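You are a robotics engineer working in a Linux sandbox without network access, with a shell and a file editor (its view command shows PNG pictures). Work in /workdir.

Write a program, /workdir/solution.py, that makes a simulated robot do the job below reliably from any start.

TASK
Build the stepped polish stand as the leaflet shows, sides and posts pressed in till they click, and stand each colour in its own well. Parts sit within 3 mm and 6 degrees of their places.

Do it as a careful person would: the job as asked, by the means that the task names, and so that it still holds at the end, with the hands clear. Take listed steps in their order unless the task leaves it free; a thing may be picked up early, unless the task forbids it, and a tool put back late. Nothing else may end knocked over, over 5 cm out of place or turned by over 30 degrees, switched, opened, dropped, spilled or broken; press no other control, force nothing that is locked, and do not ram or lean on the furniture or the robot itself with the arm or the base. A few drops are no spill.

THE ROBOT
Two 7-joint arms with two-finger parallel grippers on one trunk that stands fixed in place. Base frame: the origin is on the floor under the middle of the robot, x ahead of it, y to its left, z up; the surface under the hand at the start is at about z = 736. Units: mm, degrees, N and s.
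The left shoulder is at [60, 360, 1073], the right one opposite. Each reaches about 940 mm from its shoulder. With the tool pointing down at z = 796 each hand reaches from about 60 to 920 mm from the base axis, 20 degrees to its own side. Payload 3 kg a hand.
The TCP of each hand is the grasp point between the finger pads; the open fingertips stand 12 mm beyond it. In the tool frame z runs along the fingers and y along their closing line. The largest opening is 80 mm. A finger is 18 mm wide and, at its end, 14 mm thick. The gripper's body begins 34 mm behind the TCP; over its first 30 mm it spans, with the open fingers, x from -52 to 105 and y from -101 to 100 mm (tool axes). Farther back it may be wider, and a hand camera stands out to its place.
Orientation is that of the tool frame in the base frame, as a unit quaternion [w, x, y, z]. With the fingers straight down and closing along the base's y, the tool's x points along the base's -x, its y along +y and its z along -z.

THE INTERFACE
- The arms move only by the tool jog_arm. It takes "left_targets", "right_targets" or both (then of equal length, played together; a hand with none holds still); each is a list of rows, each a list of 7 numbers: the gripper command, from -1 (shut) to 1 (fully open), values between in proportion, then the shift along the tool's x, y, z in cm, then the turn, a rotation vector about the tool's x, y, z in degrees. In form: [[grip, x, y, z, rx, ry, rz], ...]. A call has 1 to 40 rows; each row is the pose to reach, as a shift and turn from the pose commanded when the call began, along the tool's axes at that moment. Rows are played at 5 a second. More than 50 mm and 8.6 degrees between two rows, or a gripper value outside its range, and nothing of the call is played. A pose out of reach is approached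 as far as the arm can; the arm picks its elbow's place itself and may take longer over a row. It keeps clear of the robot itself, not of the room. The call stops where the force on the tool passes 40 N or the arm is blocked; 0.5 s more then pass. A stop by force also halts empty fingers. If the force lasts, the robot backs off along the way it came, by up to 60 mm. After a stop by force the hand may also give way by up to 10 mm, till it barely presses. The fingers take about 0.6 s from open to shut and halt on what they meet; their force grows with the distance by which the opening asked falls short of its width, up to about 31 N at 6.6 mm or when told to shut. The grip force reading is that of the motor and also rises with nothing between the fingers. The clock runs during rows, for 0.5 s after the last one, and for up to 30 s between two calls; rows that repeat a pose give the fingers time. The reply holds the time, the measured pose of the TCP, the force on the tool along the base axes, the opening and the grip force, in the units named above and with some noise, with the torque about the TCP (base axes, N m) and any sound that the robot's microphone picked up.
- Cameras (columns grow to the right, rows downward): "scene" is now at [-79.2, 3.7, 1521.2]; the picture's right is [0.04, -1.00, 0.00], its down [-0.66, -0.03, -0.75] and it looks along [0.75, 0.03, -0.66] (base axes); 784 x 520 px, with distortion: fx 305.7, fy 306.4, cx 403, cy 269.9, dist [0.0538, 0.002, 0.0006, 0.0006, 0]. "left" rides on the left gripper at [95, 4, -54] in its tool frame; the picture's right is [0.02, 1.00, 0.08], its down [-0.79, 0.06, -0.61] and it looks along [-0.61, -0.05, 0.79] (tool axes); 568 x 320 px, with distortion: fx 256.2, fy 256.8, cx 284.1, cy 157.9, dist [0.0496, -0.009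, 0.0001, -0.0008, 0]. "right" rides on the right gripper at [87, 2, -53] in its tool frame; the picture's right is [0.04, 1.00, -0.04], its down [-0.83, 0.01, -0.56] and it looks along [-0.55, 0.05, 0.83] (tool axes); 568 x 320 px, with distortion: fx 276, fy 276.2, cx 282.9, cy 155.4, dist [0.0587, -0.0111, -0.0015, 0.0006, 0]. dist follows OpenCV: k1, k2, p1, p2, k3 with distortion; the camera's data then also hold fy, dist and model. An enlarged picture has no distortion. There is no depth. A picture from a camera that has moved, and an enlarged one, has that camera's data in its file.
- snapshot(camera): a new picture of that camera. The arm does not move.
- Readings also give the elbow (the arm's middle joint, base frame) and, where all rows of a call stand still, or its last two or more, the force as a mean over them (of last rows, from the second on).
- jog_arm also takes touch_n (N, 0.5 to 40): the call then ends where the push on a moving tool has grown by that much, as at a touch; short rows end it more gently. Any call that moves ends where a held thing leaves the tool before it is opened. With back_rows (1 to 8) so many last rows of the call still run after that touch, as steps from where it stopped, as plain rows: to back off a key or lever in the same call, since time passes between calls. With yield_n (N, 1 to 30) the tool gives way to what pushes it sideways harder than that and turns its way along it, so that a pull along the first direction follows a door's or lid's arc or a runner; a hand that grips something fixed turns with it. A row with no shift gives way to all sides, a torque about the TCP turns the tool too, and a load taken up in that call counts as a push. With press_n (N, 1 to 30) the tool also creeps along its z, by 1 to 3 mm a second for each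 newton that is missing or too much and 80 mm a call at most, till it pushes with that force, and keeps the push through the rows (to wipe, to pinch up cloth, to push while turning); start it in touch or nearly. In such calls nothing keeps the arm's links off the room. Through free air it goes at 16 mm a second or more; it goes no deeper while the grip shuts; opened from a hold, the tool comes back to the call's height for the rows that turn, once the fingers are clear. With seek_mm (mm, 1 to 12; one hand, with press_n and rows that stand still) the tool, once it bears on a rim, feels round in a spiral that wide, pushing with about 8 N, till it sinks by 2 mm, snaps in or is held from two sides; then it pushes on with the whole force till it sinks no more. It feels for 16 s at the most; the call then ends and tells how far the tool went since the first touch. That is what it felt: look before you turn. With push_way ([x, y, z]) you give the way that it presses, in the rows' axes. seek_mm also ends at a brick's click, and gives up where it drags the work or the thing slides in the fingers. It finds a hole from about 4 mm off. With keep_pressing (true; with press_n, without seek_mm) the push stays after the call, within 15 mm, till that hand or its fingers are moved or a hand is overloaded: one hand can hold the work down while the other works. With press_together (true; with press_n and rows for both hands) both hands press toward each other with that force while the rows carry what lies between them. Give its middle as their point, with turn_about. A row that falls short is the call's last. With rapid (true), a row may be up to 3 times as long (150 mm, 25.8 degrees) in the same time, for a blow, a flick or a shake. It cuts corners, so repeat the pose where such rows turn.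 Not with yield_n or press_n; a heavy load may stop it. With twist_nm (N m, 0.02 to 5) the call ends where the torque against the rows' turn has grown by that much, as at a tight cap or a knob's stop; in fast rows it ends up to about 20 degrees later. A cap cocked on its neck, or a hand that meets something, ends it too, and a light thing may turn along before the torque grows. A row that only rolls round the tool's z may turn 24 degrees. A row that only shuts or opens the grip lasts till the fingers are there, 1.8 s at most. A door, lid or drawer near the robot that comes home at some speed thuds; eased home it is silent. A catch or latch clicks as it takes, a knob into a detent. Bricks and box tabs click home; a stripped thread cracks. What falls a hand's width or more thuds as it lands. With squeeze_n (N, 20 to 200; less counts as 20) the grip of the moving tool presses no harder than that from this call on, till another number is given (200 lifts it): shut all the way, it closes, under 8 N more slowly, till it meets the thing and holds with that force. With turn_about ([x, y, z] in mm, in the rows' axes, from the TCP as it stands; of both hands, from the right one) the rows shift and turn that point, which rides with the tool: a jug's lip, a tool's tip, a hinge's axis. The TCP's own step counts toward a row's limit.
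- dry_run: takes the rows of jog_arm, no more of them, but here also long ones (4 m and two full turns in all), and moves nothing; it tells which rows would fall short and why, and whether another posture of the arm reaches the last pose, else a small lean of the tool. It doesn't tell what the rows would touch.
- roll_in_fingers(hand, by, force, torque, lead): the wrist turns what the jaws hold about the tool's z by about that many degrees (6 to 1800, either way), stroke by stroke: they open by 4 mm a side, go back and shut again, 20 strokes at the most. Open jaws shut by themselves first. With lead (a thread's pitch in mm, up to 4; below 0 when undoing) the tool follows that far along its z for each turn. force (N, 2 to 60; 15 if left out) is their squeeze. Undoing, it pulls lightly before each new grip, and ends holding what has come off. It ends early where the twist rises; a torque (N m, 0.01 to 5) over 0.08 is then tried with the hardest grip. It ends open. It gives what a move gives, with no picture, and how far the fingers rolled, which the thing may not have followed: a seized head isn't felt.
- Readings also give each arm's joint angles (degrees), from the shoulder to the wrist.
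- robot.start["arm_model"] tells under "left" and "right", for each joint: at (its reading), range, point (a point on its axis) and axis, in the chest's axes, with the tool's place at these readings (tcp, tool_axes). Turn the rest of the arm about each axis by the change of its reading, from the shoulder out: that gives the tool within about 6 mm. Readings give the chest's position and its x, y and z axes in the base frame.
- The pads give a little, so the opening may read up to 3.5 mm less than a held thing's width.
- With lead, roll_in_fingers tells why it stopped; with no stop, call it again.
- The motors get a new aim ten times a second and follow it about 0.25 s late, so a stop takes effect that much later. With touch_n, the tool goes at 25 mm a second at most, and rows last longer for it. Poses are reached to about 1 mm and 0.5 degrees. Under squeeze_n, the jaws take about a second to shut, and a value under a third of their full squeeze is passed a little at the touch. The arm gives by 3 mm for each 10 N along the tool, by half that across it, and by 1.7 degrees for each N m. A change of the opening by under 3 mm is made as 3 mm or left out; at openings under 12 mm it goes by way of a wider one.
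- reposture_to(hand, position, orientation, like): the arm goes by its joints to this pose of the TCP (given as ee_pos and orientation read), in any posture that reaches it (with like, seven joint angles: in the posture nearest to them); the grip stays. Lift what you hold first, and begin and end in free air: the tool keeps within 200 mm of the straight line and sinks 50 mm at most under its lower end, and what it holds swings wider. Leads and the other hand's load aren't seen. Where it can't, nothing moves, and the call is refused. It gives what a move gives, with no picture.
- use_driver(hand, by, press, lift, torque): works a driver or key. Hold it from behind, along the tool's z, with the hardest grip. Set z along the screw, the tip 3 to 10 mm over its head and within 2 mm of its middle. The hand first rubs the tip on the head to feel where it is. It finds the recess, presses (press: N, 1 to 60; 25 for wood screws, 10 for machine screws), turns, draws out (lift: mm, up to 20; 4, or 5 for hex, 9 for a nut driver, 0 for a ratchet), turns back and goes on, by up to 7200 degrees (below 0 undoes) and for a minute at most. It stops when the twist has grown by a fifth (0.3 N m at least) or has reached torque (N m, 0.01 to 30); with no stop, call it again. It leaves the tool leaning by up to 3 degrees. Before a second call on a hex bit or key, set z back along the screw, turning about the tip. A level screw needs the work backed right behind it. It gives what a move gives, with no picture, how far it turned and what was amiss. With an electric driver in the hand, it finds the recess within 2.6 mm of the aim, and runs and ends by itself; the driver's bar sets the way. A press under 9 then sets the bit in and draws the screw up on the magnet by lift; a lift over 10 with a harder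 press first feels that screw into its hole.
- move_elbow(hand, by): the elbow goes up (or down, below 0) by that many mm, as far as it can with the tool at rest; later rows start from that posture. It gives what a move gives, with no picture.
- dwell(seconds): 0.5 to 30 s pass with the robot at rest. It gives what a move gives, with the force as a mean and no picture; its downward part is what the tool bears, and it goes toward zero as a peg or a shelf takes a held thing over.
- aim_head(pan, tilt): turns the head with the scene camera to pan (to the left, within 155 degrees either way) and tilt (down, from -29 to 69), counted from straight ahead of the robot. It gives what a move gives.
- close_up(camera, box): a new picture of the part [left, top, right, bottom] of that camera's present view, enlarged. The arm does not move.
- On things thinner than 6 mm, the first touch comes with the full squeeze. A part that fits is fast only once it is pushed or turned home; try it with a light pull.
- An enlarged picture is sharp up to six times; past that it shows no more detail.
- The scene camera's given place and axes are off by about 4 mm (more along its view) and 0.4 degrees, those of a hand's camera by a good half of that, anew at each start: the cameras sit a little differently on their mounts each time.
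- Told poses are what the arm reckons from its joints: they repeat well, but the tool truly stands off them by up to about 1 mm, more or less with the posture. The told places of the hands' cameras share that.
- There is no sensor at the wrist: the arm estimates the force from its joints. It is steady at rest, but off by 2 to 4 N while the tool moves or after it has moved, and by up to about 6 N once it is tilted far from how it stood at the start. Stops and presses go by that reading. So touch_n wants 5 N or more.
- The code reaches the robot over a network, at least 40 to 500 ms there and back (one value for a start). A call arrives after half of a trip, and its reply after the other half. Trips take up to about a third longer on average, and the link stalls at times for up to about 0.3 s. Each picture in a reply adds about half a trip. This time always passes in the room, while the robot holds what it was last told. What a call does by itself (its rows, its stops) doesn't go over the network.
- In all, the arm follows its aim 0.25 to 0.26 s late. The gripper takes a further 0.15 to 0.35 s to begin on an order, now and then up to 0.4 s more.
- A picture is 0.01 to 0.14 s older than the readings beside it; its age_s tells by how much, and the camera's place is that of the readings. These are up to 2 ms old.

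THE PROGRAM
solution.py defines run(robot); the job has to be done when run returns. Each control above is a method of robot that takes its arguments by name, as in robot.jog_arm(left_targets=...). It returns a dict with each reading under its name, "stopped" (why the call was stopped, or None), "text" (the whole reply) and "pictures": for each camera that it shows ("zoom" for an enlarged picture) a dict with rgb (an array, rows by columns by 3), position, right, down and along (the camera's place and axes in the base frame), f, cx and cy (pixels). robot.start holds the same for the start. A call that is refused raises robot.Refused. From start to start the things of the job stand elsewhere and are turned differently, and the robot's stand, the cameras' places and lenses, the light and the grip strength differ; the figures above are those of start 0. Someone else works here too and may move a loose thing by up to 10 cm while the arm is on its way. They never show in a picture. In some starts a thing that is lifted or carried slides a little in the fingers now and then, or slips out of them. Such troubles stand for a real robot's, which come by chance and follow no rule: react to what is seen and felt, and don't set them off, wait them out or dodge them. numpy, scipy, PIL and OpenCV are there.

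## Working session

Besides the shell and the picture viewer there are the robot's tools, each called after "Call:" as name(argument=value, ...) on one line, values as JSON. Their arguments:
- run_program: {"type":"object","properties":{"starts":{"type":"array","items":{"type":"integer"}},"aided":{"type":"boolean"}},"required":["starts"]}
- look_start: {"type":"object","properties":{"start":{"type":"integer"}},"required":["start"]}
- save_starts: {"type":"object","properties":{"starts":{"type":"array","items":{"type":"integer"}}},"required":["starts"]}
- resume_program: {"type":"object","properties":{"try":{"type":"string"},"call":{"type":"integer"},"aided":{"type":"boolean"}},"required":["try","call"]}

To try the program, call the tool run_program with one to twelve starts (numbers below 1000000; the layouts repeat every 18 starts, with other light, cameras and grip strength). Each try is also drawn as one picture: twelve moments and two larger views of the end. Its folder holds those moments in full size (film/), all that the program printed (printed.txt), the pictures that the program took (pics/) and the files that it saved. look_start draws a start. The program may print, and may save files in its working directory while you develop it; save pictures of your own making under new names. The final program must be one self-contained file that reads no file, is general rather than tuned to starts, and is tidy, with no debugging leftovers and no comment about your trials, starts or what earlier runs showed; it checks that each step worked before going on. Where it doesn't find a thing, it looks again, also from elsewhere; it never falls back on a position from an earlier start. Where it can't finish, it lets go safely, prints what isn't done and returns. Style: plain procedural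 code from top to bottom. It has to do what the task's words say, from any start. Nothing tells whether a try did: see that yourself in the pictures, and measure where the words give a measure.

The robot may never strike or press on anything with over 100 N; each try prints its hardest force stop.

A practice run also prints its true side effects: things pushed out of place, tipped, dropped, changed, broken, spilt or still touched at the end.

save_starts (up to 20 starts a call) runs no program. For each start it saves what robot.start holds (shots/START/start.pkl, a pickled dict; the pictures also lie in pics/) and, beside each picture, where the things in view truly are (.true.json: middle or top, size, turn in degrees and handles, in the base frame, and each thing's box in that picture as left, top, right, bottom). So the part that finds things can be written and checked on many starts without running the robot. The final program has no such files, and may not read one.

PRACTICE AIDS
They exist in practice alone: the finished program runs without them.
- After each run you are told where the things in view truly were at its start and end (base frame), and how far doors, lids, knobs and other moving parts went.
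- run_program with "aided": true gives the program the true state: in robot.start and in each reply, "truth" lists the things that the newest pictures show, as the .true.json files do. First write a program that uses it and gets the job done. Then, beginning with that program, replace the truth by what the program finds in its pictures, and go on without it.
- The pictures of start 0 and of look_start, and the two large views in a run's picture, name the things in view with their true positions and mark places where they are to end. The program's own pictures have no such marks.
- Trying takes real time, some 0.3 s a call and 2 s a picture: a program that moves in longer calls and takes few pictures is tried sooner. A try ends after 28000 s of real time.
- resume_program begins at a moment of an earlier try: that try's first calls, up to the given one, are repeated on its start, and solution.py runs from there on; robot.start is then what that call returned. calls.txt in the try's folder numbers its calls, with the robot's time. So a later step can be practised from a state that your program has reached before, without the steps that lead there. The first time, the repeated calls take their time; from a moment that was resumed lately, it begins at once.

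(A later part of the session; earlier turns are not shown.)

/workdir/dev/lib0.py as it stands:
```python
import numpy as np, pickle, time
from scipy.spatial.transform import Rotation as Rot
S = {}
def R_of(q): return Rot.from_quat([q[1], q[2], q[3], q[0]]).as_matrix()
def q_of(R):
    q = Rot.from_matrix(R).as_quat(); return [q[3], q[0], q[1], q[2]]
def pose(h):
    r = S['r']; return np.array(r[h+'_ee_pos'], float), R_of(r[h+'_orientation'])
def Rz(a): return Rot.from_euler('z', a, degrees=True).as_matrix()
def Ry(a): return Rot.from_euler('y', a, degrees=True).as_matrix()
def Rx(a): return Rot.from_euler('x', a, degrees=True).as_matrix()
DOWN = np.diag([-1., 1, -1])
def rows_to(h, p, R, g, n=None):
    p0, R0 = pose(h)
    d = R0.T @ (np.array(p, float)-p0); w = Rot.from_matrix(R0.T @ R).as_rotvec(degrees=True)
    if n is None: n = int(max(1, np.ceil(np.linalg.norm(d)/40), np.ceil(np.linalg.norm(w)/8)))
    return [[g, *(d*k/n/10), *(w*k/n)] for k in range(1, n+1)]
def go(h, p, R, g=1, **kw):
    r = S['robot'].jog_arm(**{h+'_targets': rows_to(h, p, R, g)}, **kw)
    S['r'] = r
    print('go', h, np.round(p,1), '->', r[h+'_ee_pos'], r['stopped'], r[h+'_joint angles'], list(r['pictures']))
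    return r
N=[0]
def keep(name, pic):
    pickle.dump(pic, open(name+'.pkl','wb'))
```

```bash
cd /workdir && ls -R runs/002_start0; cut -c1-600 runs/002_start0/printed.txt; cat runs/002_start0/calls.txt | cut -c1-300
```

```text
runs/002_start0:
calls.txt
film
film.png
pics
printed.txt
scene.pkl
solution.py
z0.pkl
z1.pkl
z2.pkl
z3.pkl
z4.pkl
z5.pkl
z6.pkl
z7.pkl
z8.pkl

runs/002_start0/film:
00_0s.png
01_0s.png
02_6s.png
03_6s.png
04_6s.png
05_6s.png
06_7s.png
07_7s.png
08_7s.png
09_7s.png
10_9s.png
11_9s.png

runs/002_start0/pics:
000_left.json
000_left.png
000_right.json
000_right.png
000_scene.json
000_scene.png
004_scene.json
004_scene.png
005_zoom.json
005_zoom.png
006_zoom.json
006_zoom.png
007_zoom.json
007_zoom.png
008_zoom.json
008_zoom.png
009_zoom.json
009_zoom.png
010_zoom.json
010_zoom.png
011_zoom.json
011_zoom.png
012_zoom.json
012_zoom.png
013_zoom.json
013_zoom.png
[{'name': 'header sign', 'centre': [829.0, 291.0, 768.0], 'size': [186.0, 5.0, 50.0], 'yaw': 92.0, 'tilt': 0, 'foot_top_z': [743.0, 793.0]}, {'name': 'bottle ledge', 'centre': [613.0, 293.0, 750.0], 'size': [210.0, 41.0, 13.0], 'yaw': 83.0, 'tilt': 0, 'foot_top_z': [743.0, 756.0]}, {'name': 'black tester bottle', 'centre': [692.0, -127.0, 779.0], 'size': [27.0, 27.0, 71.0], 'yaw': 102.0, 'tilt': 0, 'foot_top_z': [743.0, 814.0]}, {'name': 'beige tester bottle', 'centre': [729.0, -305.0, 779.0], 'size': [27.0, 27.0, 71.0], 'yaw': -9.0, 'tilt': 0, 'foot_top_z': [743.0, 814.0]}, {'name': 'pink tes
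go left [ 400  520 1050] -> [400.2, 519.4, 1049.6] None [-3.0, -31.2, -21.2, 150.7, -12.6, 59.4, -14.8] []
time_s: 3.6
left_ee_pos: [400.2, 519.4, 1049.6]
left_orientation: [-0.001, 0.0, 1.0, 0.0]
left_force: [-1.2, -0.4, -1.0]
left_moment: [0.02, -0.11, -0.15]
left_finger_gap: 79.9
left_finger_force: 0.1
left_joint angles: [-3.0, -31.2, -21.2, 150.7, -12.6, 59.4, -14.8]
left_elbow: [-38.9, 385.2, 1383.1]
right_ee_pos: [534.3, -300.2, 1057.4]
right_orientation: [-0.001, 0.001, 1.0, 0.001]
right_force: [1.0, -0.1, -0.2]
right_moment: [-0.03, 0.13, 0.02]
right_finger_gap: 79.9
right_finger_force: 0.0
right_joint angles: [2.3, -10.9, 4.7, 133.0, 1.2, 58.0, 6.3]
right_elbow: [80.0, -352.0, 1399.0]
left joints allow a turn about the tool's z of: [230.0, -190.0]
chest position: [-0.3, 0.1, 1073.1]
chest axes: [[1.0, 0.0, 0.0], [0.0, 1.0, 0.0], [0.0, 0.0, 1.0]]
head pan, tilt: [2.5, 41.6]
dict_keys(['stopped', 'text', 'time_s', 'left_ee_pos', 'left_orientation', 'left_force', 'left_moment', 'left_finger_gap', 'left_finger_force', 'left_joint angles', 'left_elbow', 'right_ee_pos', 'right_orientation', 'right_force', 'right_moment', 'right_finger_gap', 'right_finger_force', 'right_joint angles', 'right_elbow', "left joints allow a turn about the tool's z of", 'chest position', 'chest axes', 'head pan, tilt', 'truth', 'pictures'])
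go right [ 400 -520 1050] -> [401.2, -518.7, 1050.3] None [-11.0, -29.8, -13.4, 150.7, -7.7, 58.8, -18.7] []
taken
5.83 times; it has an f, cx and cy of its own (521, 784, 3) 1781.8
5.81 times; it has an f, cx and cy of its own (521, 784, 3) 1775.4
6.96 times; it has an f, cx and cy of its own (521, 784, 3) 2128.9
9.24 times; it has an f, cx and cy of its own (521, 784, 3) 2823.6
12.09 times; it has an f, cx and cy of its own (521, 784, 3) 3695.9
12.12 times; it has an f, cx and cy of its own (521, 784, 3) 3705.1
12.07 times; it has an f, cx and cy of its own (521, 784, 3) 3691.3
12.11 times; it has an f, cx and cy of its own (521, 784, 3) 3700.5
15.72 times; it has an f, cx and cy of its own (521, 784, 3) 4804.7
[{'name': 'header sign', 'centre': [829.0, 291.0, 768.0], 'size': [186.0, 5.0, 50.0], 'yaw': 92.0, 'tilt': 0, 'foot_top_z': [743.0, 793.0]}, {'name': 'bottle ledge', 'centre': [613.0, 293.0, 750.0], 'size': [210.0, 41.0, 13.0], 'yaw': 83.0, 'tilt': 0, 'foot_top_z': [743.0, 756.0]}, {'name': 'black tester bottle', 'centre': [692.0, -127.0, 779.0], 'size': [27.0, 27.0, 71.0], 'yaw': 102.0, 'tilt': 0, 'foot_top_z': [743.0, 814.0]}, {'name': 'beige tester bottle', 'centre': [729.0, -305.0, 779.0], 'size': [27.0, 27.0, 71.0], 'yaw': -9.0, 'tilt': 0, 'foot_top_z': [743.0, 814.0]}, {'name': 'pink tes
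1 3.6 s jog_arm
2 6.4 s jog_arm
3 6.6 s snapshot
4 6.8 s close_up
5 7.1 s close_up
6 7.3 s close_up
7 7.6 s close_up
8 7.8 s close_up
9 8.1 s close_up
10 8.4 s close_up
11 8.6 s close_up
12 8.8 s close_up
```

View /workdir/runs/002_start0/film.png

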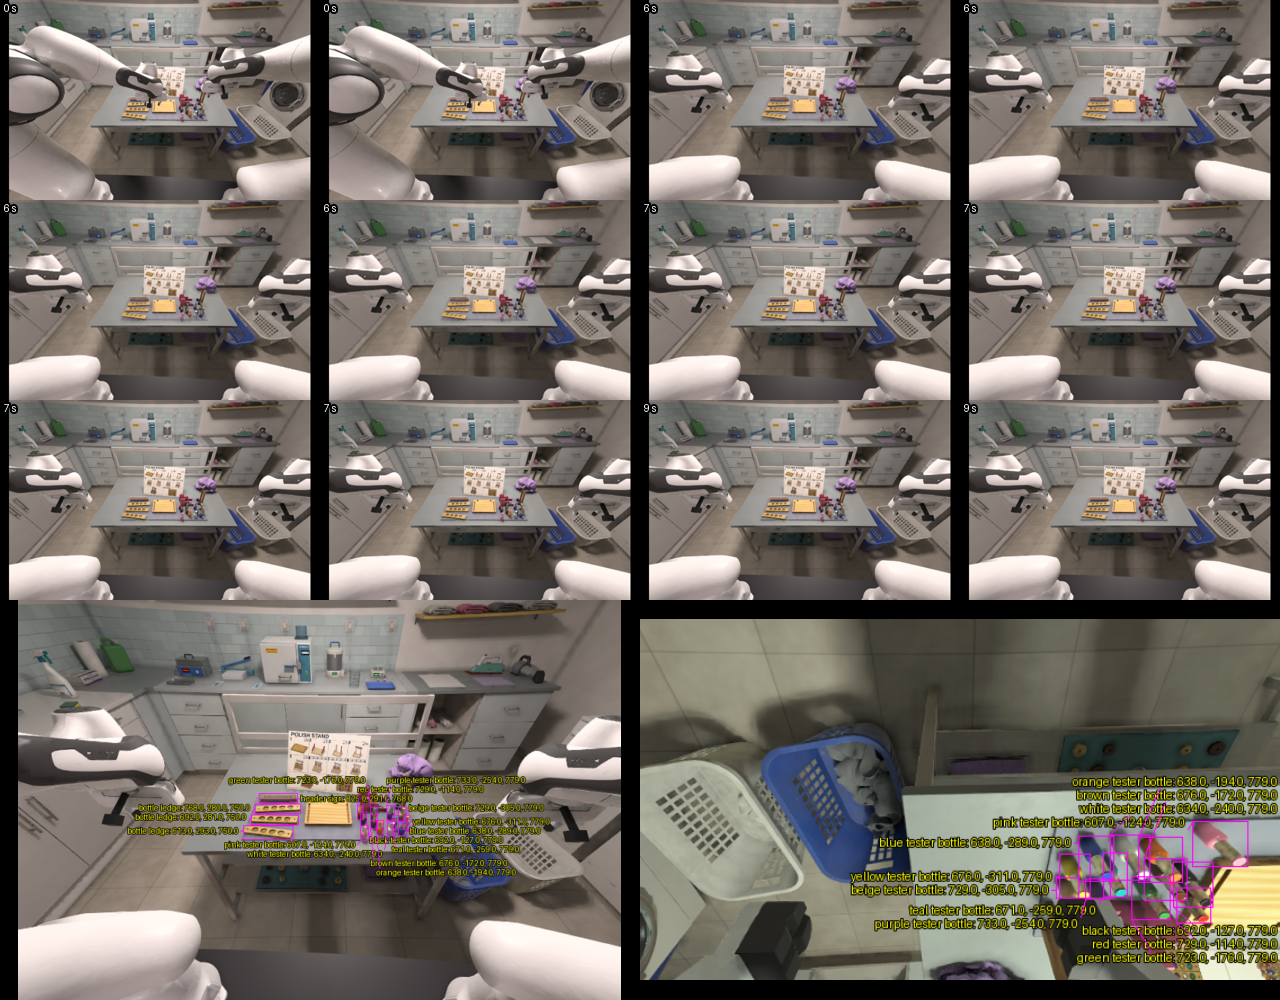

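View /workdir/runs/002_start0/pics/005_zoom.png

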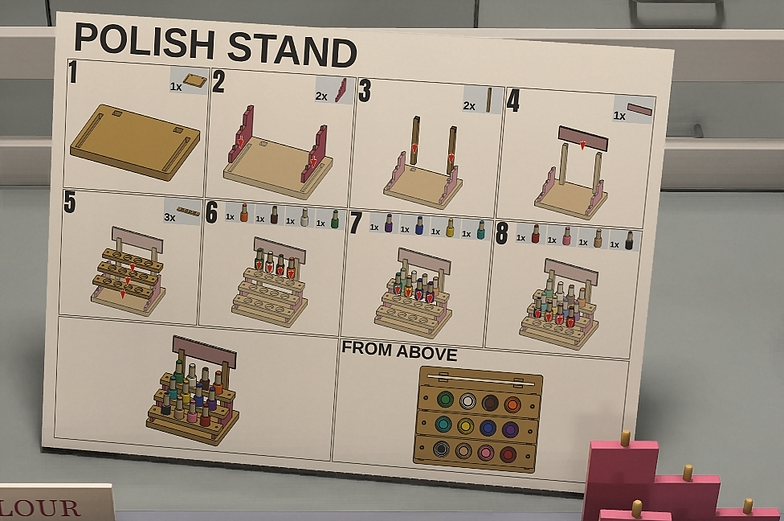

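View /workdir/runs/002_start0/pics/006_zoom.png

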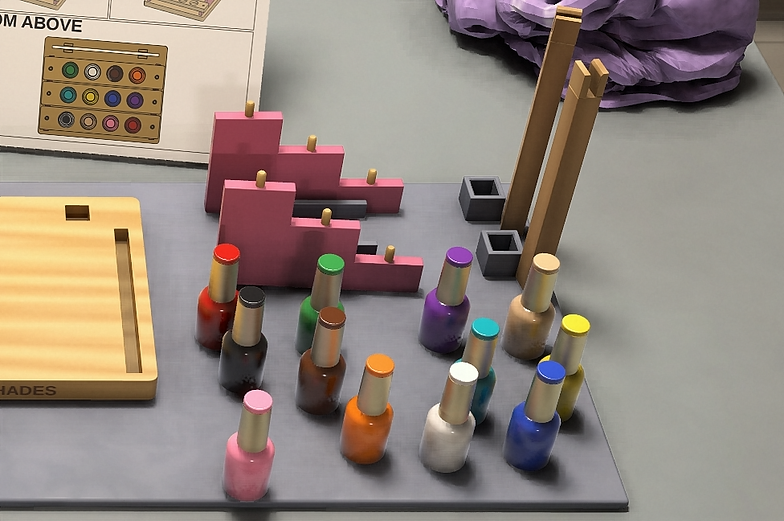

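View /workdir/runs/002_start0/pics/007_zoom.png

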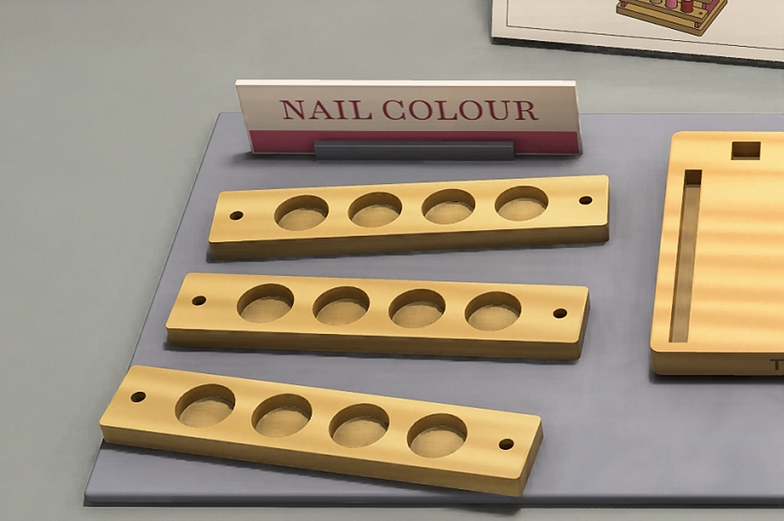

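View /workdir/runs/002_start0/pics/008_zoom.png

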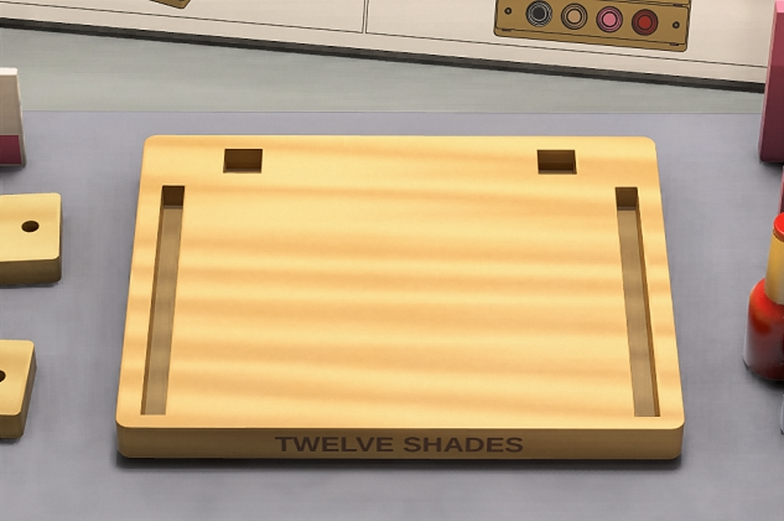

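```bash
cd /workdir && cat runs/002_start0/pics/005_zoom.json; echo; cat runs/002_start0/pics/004_scene.json
```

```text
{"position": [-79.3, 3.7, 1521.2], "right": [0.0435, -0.9991, 0.0], "down": [-0.6632, -0.0288, -0.7479], "along": [0.7471, 0.0325, -0.6639], "f": 1781.8, "cx": 351.6, "cy": 589.3, "age_s": 0.041}
{"position": [-79.3, 3.7, 1521.2], "right": [0.0435, -0.9991, 0.0], "down": [-0.6632, -0.0288, -0.7479], "along": [0.7471, 0.0325, -0.6639], "f": 305.7, "cx": 403.0, "cy": 269.9, "fy": 306.4, "dist": [0.0538, 0.002, 0.0006, 0.0006, 0], "model": "radial", "age_s": 0.033}
```

```bash
cd /workdir && python3 -c "
from PIL import Image
M=Image.new('RGB',(784*2,521*2))
for i,n in enumerate([9,10,11,12]): M.paste(Image.open(f'runs/002_start0/pics/{n:03d}_zoom.png'),((i%2)*784,(i//2)*521))
M.save('/tmp/m.png')"
```

```text
(no output)
```

View /tmp/m.png

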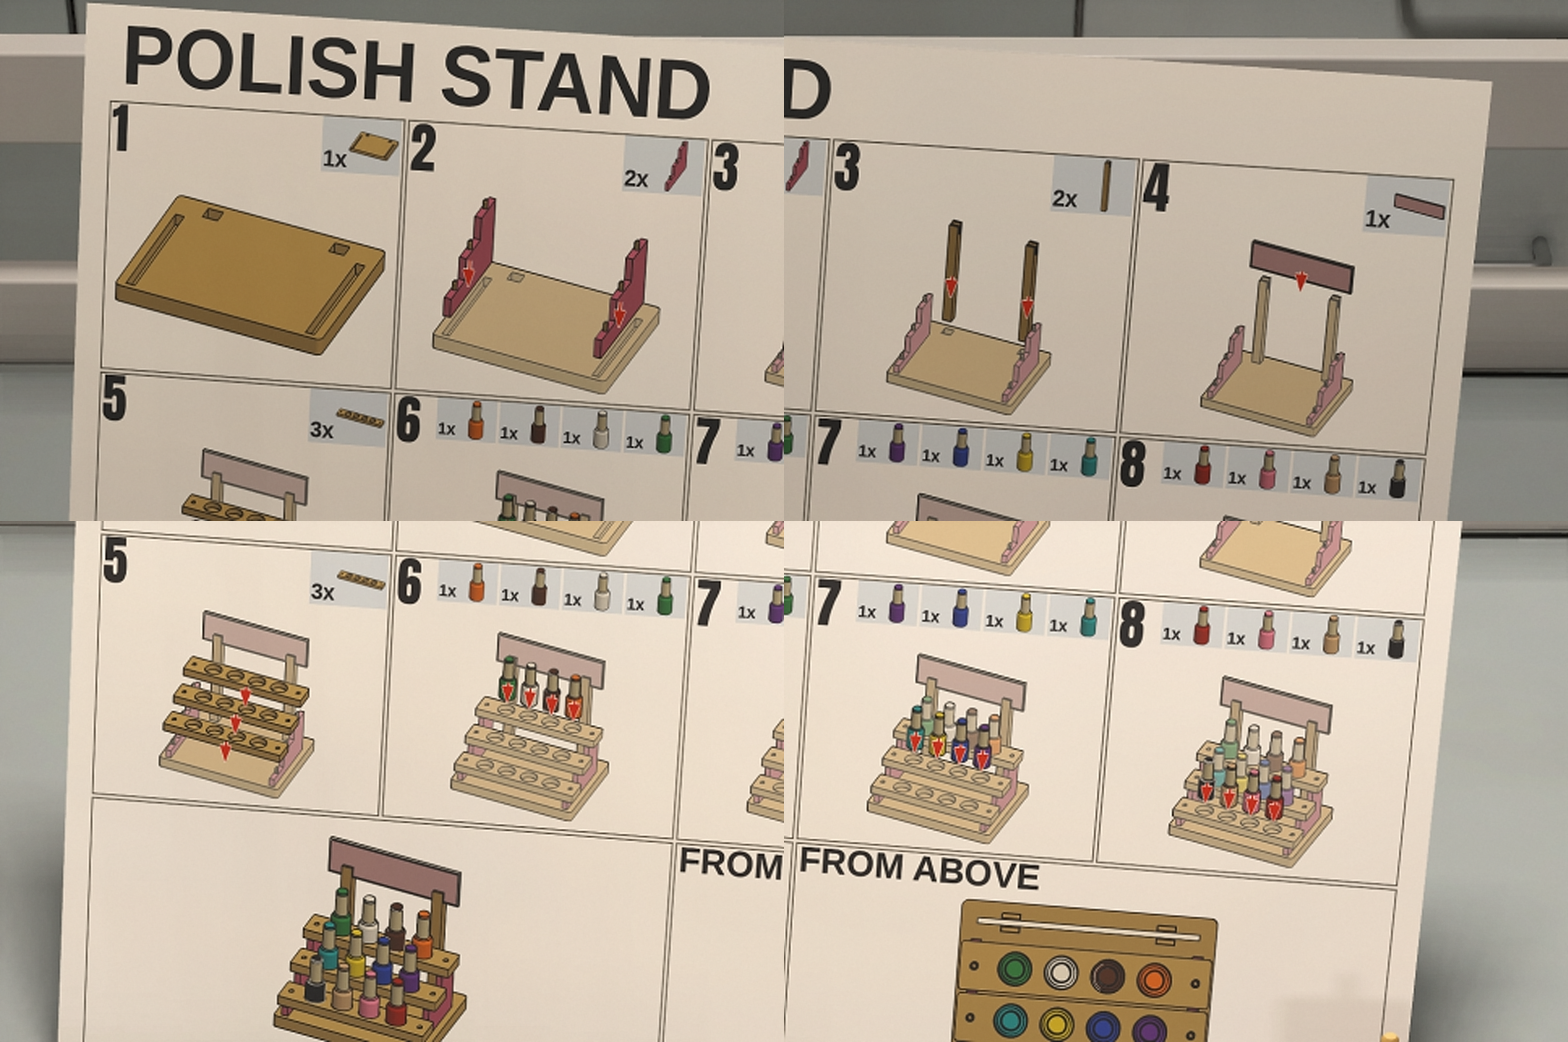

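Call:
save_starts(starts=[18,24,36,42,1000,999996])

```text
shots/18: start.pkl, pics/000_scene.true.json, pics/000_right.true.json, pics/000_left.true.json
shots/24: start.pkl, pics/000_scene.true.json, pics/000_right.true.json, pics/000_left.true.json
shots/36: start.pkl, pics/000_scene.true.json, pics/000_right.true.json, pics/000_left.true.json
shots/42: start.pkl, pics/000_scene.true.json, pics/000_right.true.json, pics/000_left.true.json
shots/1000: start.pkl, pics/000_scene.true.json, pics/000_right.true.json, pics/000_left.true.json
shots/999996: start.pkl, pics/000_scene.true.json, pics/000_right.true.json, pics/000_left.true.json
```

```bash
cd /workdir && python3 -c "
import json,pickle
for s in [0,18,36,6,24,42,999996,10,1000]:
    st=pickle.load(open(f'shots/{s}/start.pkl','rb'))
    print(s, s%18, st['left_ee_pos'], st['right_ee_pos'], st['head pan, tilt'])
    d=json.load(open(f'shots/{s}/pics/000_scene.true.json'))
    print('   ',[(t['name'][:8],t['centre'],t['yaw'],t['size'][0]) for t in d['things'] if 'tester' not in t['name'] or 'red' in t['name']])
"
cat dev/lib0.py > solution.py; cat >> solution.py <<'EOF'
def proj(pic,P):
    d=np.atleast_2d(P)-pic['position']; z=d@pic['along']; x=d@pic['right']/z; y=d@pic['down']/z
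    k=pic['dist']; r2=x*x+y*y; g=1+k[0]*r2+k[1]*r2*r2
    return np.c_[pic['cx']+pic['f']*x*g, pic['cy']+pic['fy']*y*g]
def run(robot):
    S['robot']=robot; S['r']=robot.start
    T=robot.start['truth']; keep('truth',T)
    pan=robot.start['head pan, tilt'][0]
    L=np.mean([t['centre'] for t in T if 'ledge' in t['name']],0); B=np.mean([t['centre'] for t in T if 'tester' in t['name']],0)
    z=T[0]['foot_top_z'][0]
    v=(L-B); v[2]=0; v/=np.linalg.norm(v); u=np.array([v[1],-v[0],0]); c=(L+B)/2+70*u; c[2]=z
    go('left',Rz(max(pan,0))@[330,560,1080],Rz(max(pan,0))@DOWN)
    go('right',Rz(min(pan,0))@[330,-560,1080],Rz(min(pan,0))@DOWN)
    r=robot.snapshot(camera='scene'); sc=r['pictures']['scene']; keep('scene',sc)
    for i,(a,b,h) in enumerate([(230,-30,130),(-10,-240,60),(-30,250,0),(0,0,0)]):
        p=proj(sc,c+a*u+b*v+[0,0,h])[0]; w=sc['f']/305*(70 if i<2 else 60)
        r=robot.close_up(camera='scene',box=[int(p[0]-w),int(p[1]-w*2/3),int(p[0]+w),int(p[1]+w*2/3)]); keep(f'z{i}',r['pictures']['zoom'])
    print(' '*3000)
EOF
```

```text
0 0 [509.6, 108.3, 995.8] [534.4, -299.9, 1057.6] [2.5, 41.6]
    [('header s', [829.0, 291.0, 768.0], 92.0, 186.0), ('bottle l', [613.0, 293.0, 750.0], 83.0, 210.0), ('red test', [729.0, -114.0, 779.0], 50.0, 27.0), ('bottle l', [692.0, 281.0, 750.0], 90.0, 210.0), ('bottle l', [768.0, 280.0, 750.0], 97.0, 210.0)]
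18 0 [534.6, 188.4, 1076.8] [555.3, -359.2, 1078.2] [0.6, 41.8]
    [('header s', [829.0, 291.0, 768.0], 92.0, 186.0), ('bottle l', [613.0, 293.0, 750.0], 83.0, 210.0), ('red test', [729.0, -114.0, 779.0], 50.0, 27.0), ('bottle l', [692.0, 281.0, 750.0], 90.0, 210.0), ('bottle l', [768.0, 280.0, 750.0], 97.0, 210.0)]
36 0 [525.4, 199.4, 1027.4] [506.4, -348.1, 1019.6] [1.0, 43.0]
    [('header s', [829.0, 290.0, 768.0], 92.0, 186.0), ('bottle l', [613.0, 293.0, 750.0], 83.0, 210.0), ('red test', [729.0, -115.0, 779.0], 50.0, 27.0), ('bottle l', [692.0, 281.0, 750.0], 90.0, 210.0), ('bottle l', [768.0, 280.0, 750.0], 96.0, 210.0)]
6 6 [572.4, -41.8, 1076.9] [400.6, -380.0, 1078.7] [-12.0, 43.6]
    [('header s', [885.0, 84.0, 766.0], 77.0, 193.0), ('bottle l', [665.0, 149.0, 747.0], -110.0, 218.0), ('red test', [539.0, -334.0, 777.0], -151.0, 28.0), ('bottle l', [751.0, 122.0, 747.0], 78.0, 218.0), ('bottle l', [809.0, 80.0, 747.0], 72.0, 218.0)]
24 6 [604.6, 10.7, 1051.7] [406.6, -451.3, 998.0] [-10.8, 44.3]
    [('header s', [885.0, 84.0, 766.0], 77.0, 193.0), ('bottle l', [665.0, 148.0, 747.0], -110.0, 218.0), ('red test', [538.0, -335.0, 777.0], -151.0, 28.0), ('bottle l', [751.0, 122.0, 747.0], 78.0, 218.0), ('bottle l', [809.0, 79.0, 747.0], 72.0, 218.0)]
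42 6 [595.1, 18.9, 1030.9] [441.8, -535.7, 1047.1] [-13.0, 43.5]
    [('header s', [885.0, 84.0, 766.0], 77.0, 193.0), ('bottle l', [665.0, 149.0, 747.0], -110.0, 218.0), ('red test', [539.0, -334.0, 777.0], -151.0, 28.0), ('bottle l', [751.0, 122.0, 747.0], 78.0, 218.0), ('bottle l', [809.0, 80.0, 747.0], 72.0, 218.0)]
999996 6 [485.0, 13.3, 1063.4] [382.9, -402.7, 1003.6] [-9.9, 43.4]
    [('header s', [885.0, 84.0, 766.0], 77.0, 193.0), ('bottle l', [665.0, 149.0, 747.0], -110.0, 218.0), ('red test', [539.0, -334.0, 777.0], -151.0, 28.0), ('bottle l', [751.0, 122.0, 747.0], 78.0, 218.0), ('bottle l', [809.0, 80.0, 747.0], 72.0, 218.0)]
10 10 [635.7, 256.4, 1072.4] [656.1, -179.0, 1016.8] [7.9, 43.2]
    [('header s', [782.0, 460.0, 775.0], 103.0, 198.0), ('bottle l', [547.0, 429.0, 755.0], 96.0, 224.0), ('red test', [646.0, -77.0, 785.0], 75.0, 29.0), ('bottle l', [630.0, 443.0, 755.0], 106.0, 224.0), ('bottle l', [702.0, 458.0, 755.0], 110.0, 224.0)]
1000 10 [484.4, 288.0, 1087.9] [556.3, -213.9, 1050.0] [13.8, 37.3]
    [('header s', [782.0, 460.0, 775.0], 103.0, 198.0), ('bottle l', [547.0, 429.0, 755.0], 96.0, 224.0), ('red test', [646.0, -77.0, 785.0], 75.0, 29.0), ('bottle l', [630.0, 443.0, 755.0], 106.0, 224.0), ('bottle l', [702.0, 458.0, 755.0], 110.0, 224.0)]
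```

```bash
cd /workdir && tail -22 solution.py
```

```text
    return r
N=[0]
def keep(name, pic):
    pickle.dump(pic, open(name+'.pkl','wb'))
def proj(pic,P):
    d=np.atleast_2d(P)-pic['position']; z=d@pic['along']; x=d@pic['right']/z; y=d@pic['down']/z
    k=pic['dist']; r2=x*x+y*y; g=1+k[0]*r2+k[1]*r2*r2
    return np.c_[pic['cx']+pic['f']*x*g, pic['cy']+pic['fy']*y*g]
def run(robot):
    S['robot']=robot; S['r']=robot.start
    T=robot.start['truth']; keep('truth',T)
    pan=robot.start['head pan, tilt'][0]
    L=np.mean([t['centre'] for t in T if 'ledge' in t['name']],0); B=np.mean([t['centre'] for t in T if 'tester' in t['name']],0)
    z=T[0]['foot_top_z'][0]
    v=(L-B); v[2]=0; v/=np.linalg.norm(v); u=np.array([v[1],-v[0],0]); c=(L+B)/2+70*u; c[2]=z
    go('left',Rz(max(pan,0))@[330,560,1080],Rz(max(pan,0))@DOWN)
    go('right',Rz(min(pan,0))@[330,-560,1080],Rz(min(pan,0))@DOWN)
    r=robot.snapshot(camera='scene'); sc=r['pictures']['scene']; keep('scene',sc)
    for i,(a,b,h) in enumerate([(230,-30,130),(-10,-240,60),(-30,250,0),(0,0,0)]):
        p=proj(sc,c+a*u+b*v+[0,0,h])[0]; w=sc['f']/305*(70 if i<2 else 60)
        r=robot.close_up(camera='scene',box=[int(p[0]-w),int(p[1]-w*2/3),int(p[0]+w),int(p[1]+w*2/3)]); keep(f'z{i}',r['pictures']['zoom'])
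    print(' '*3000)
```

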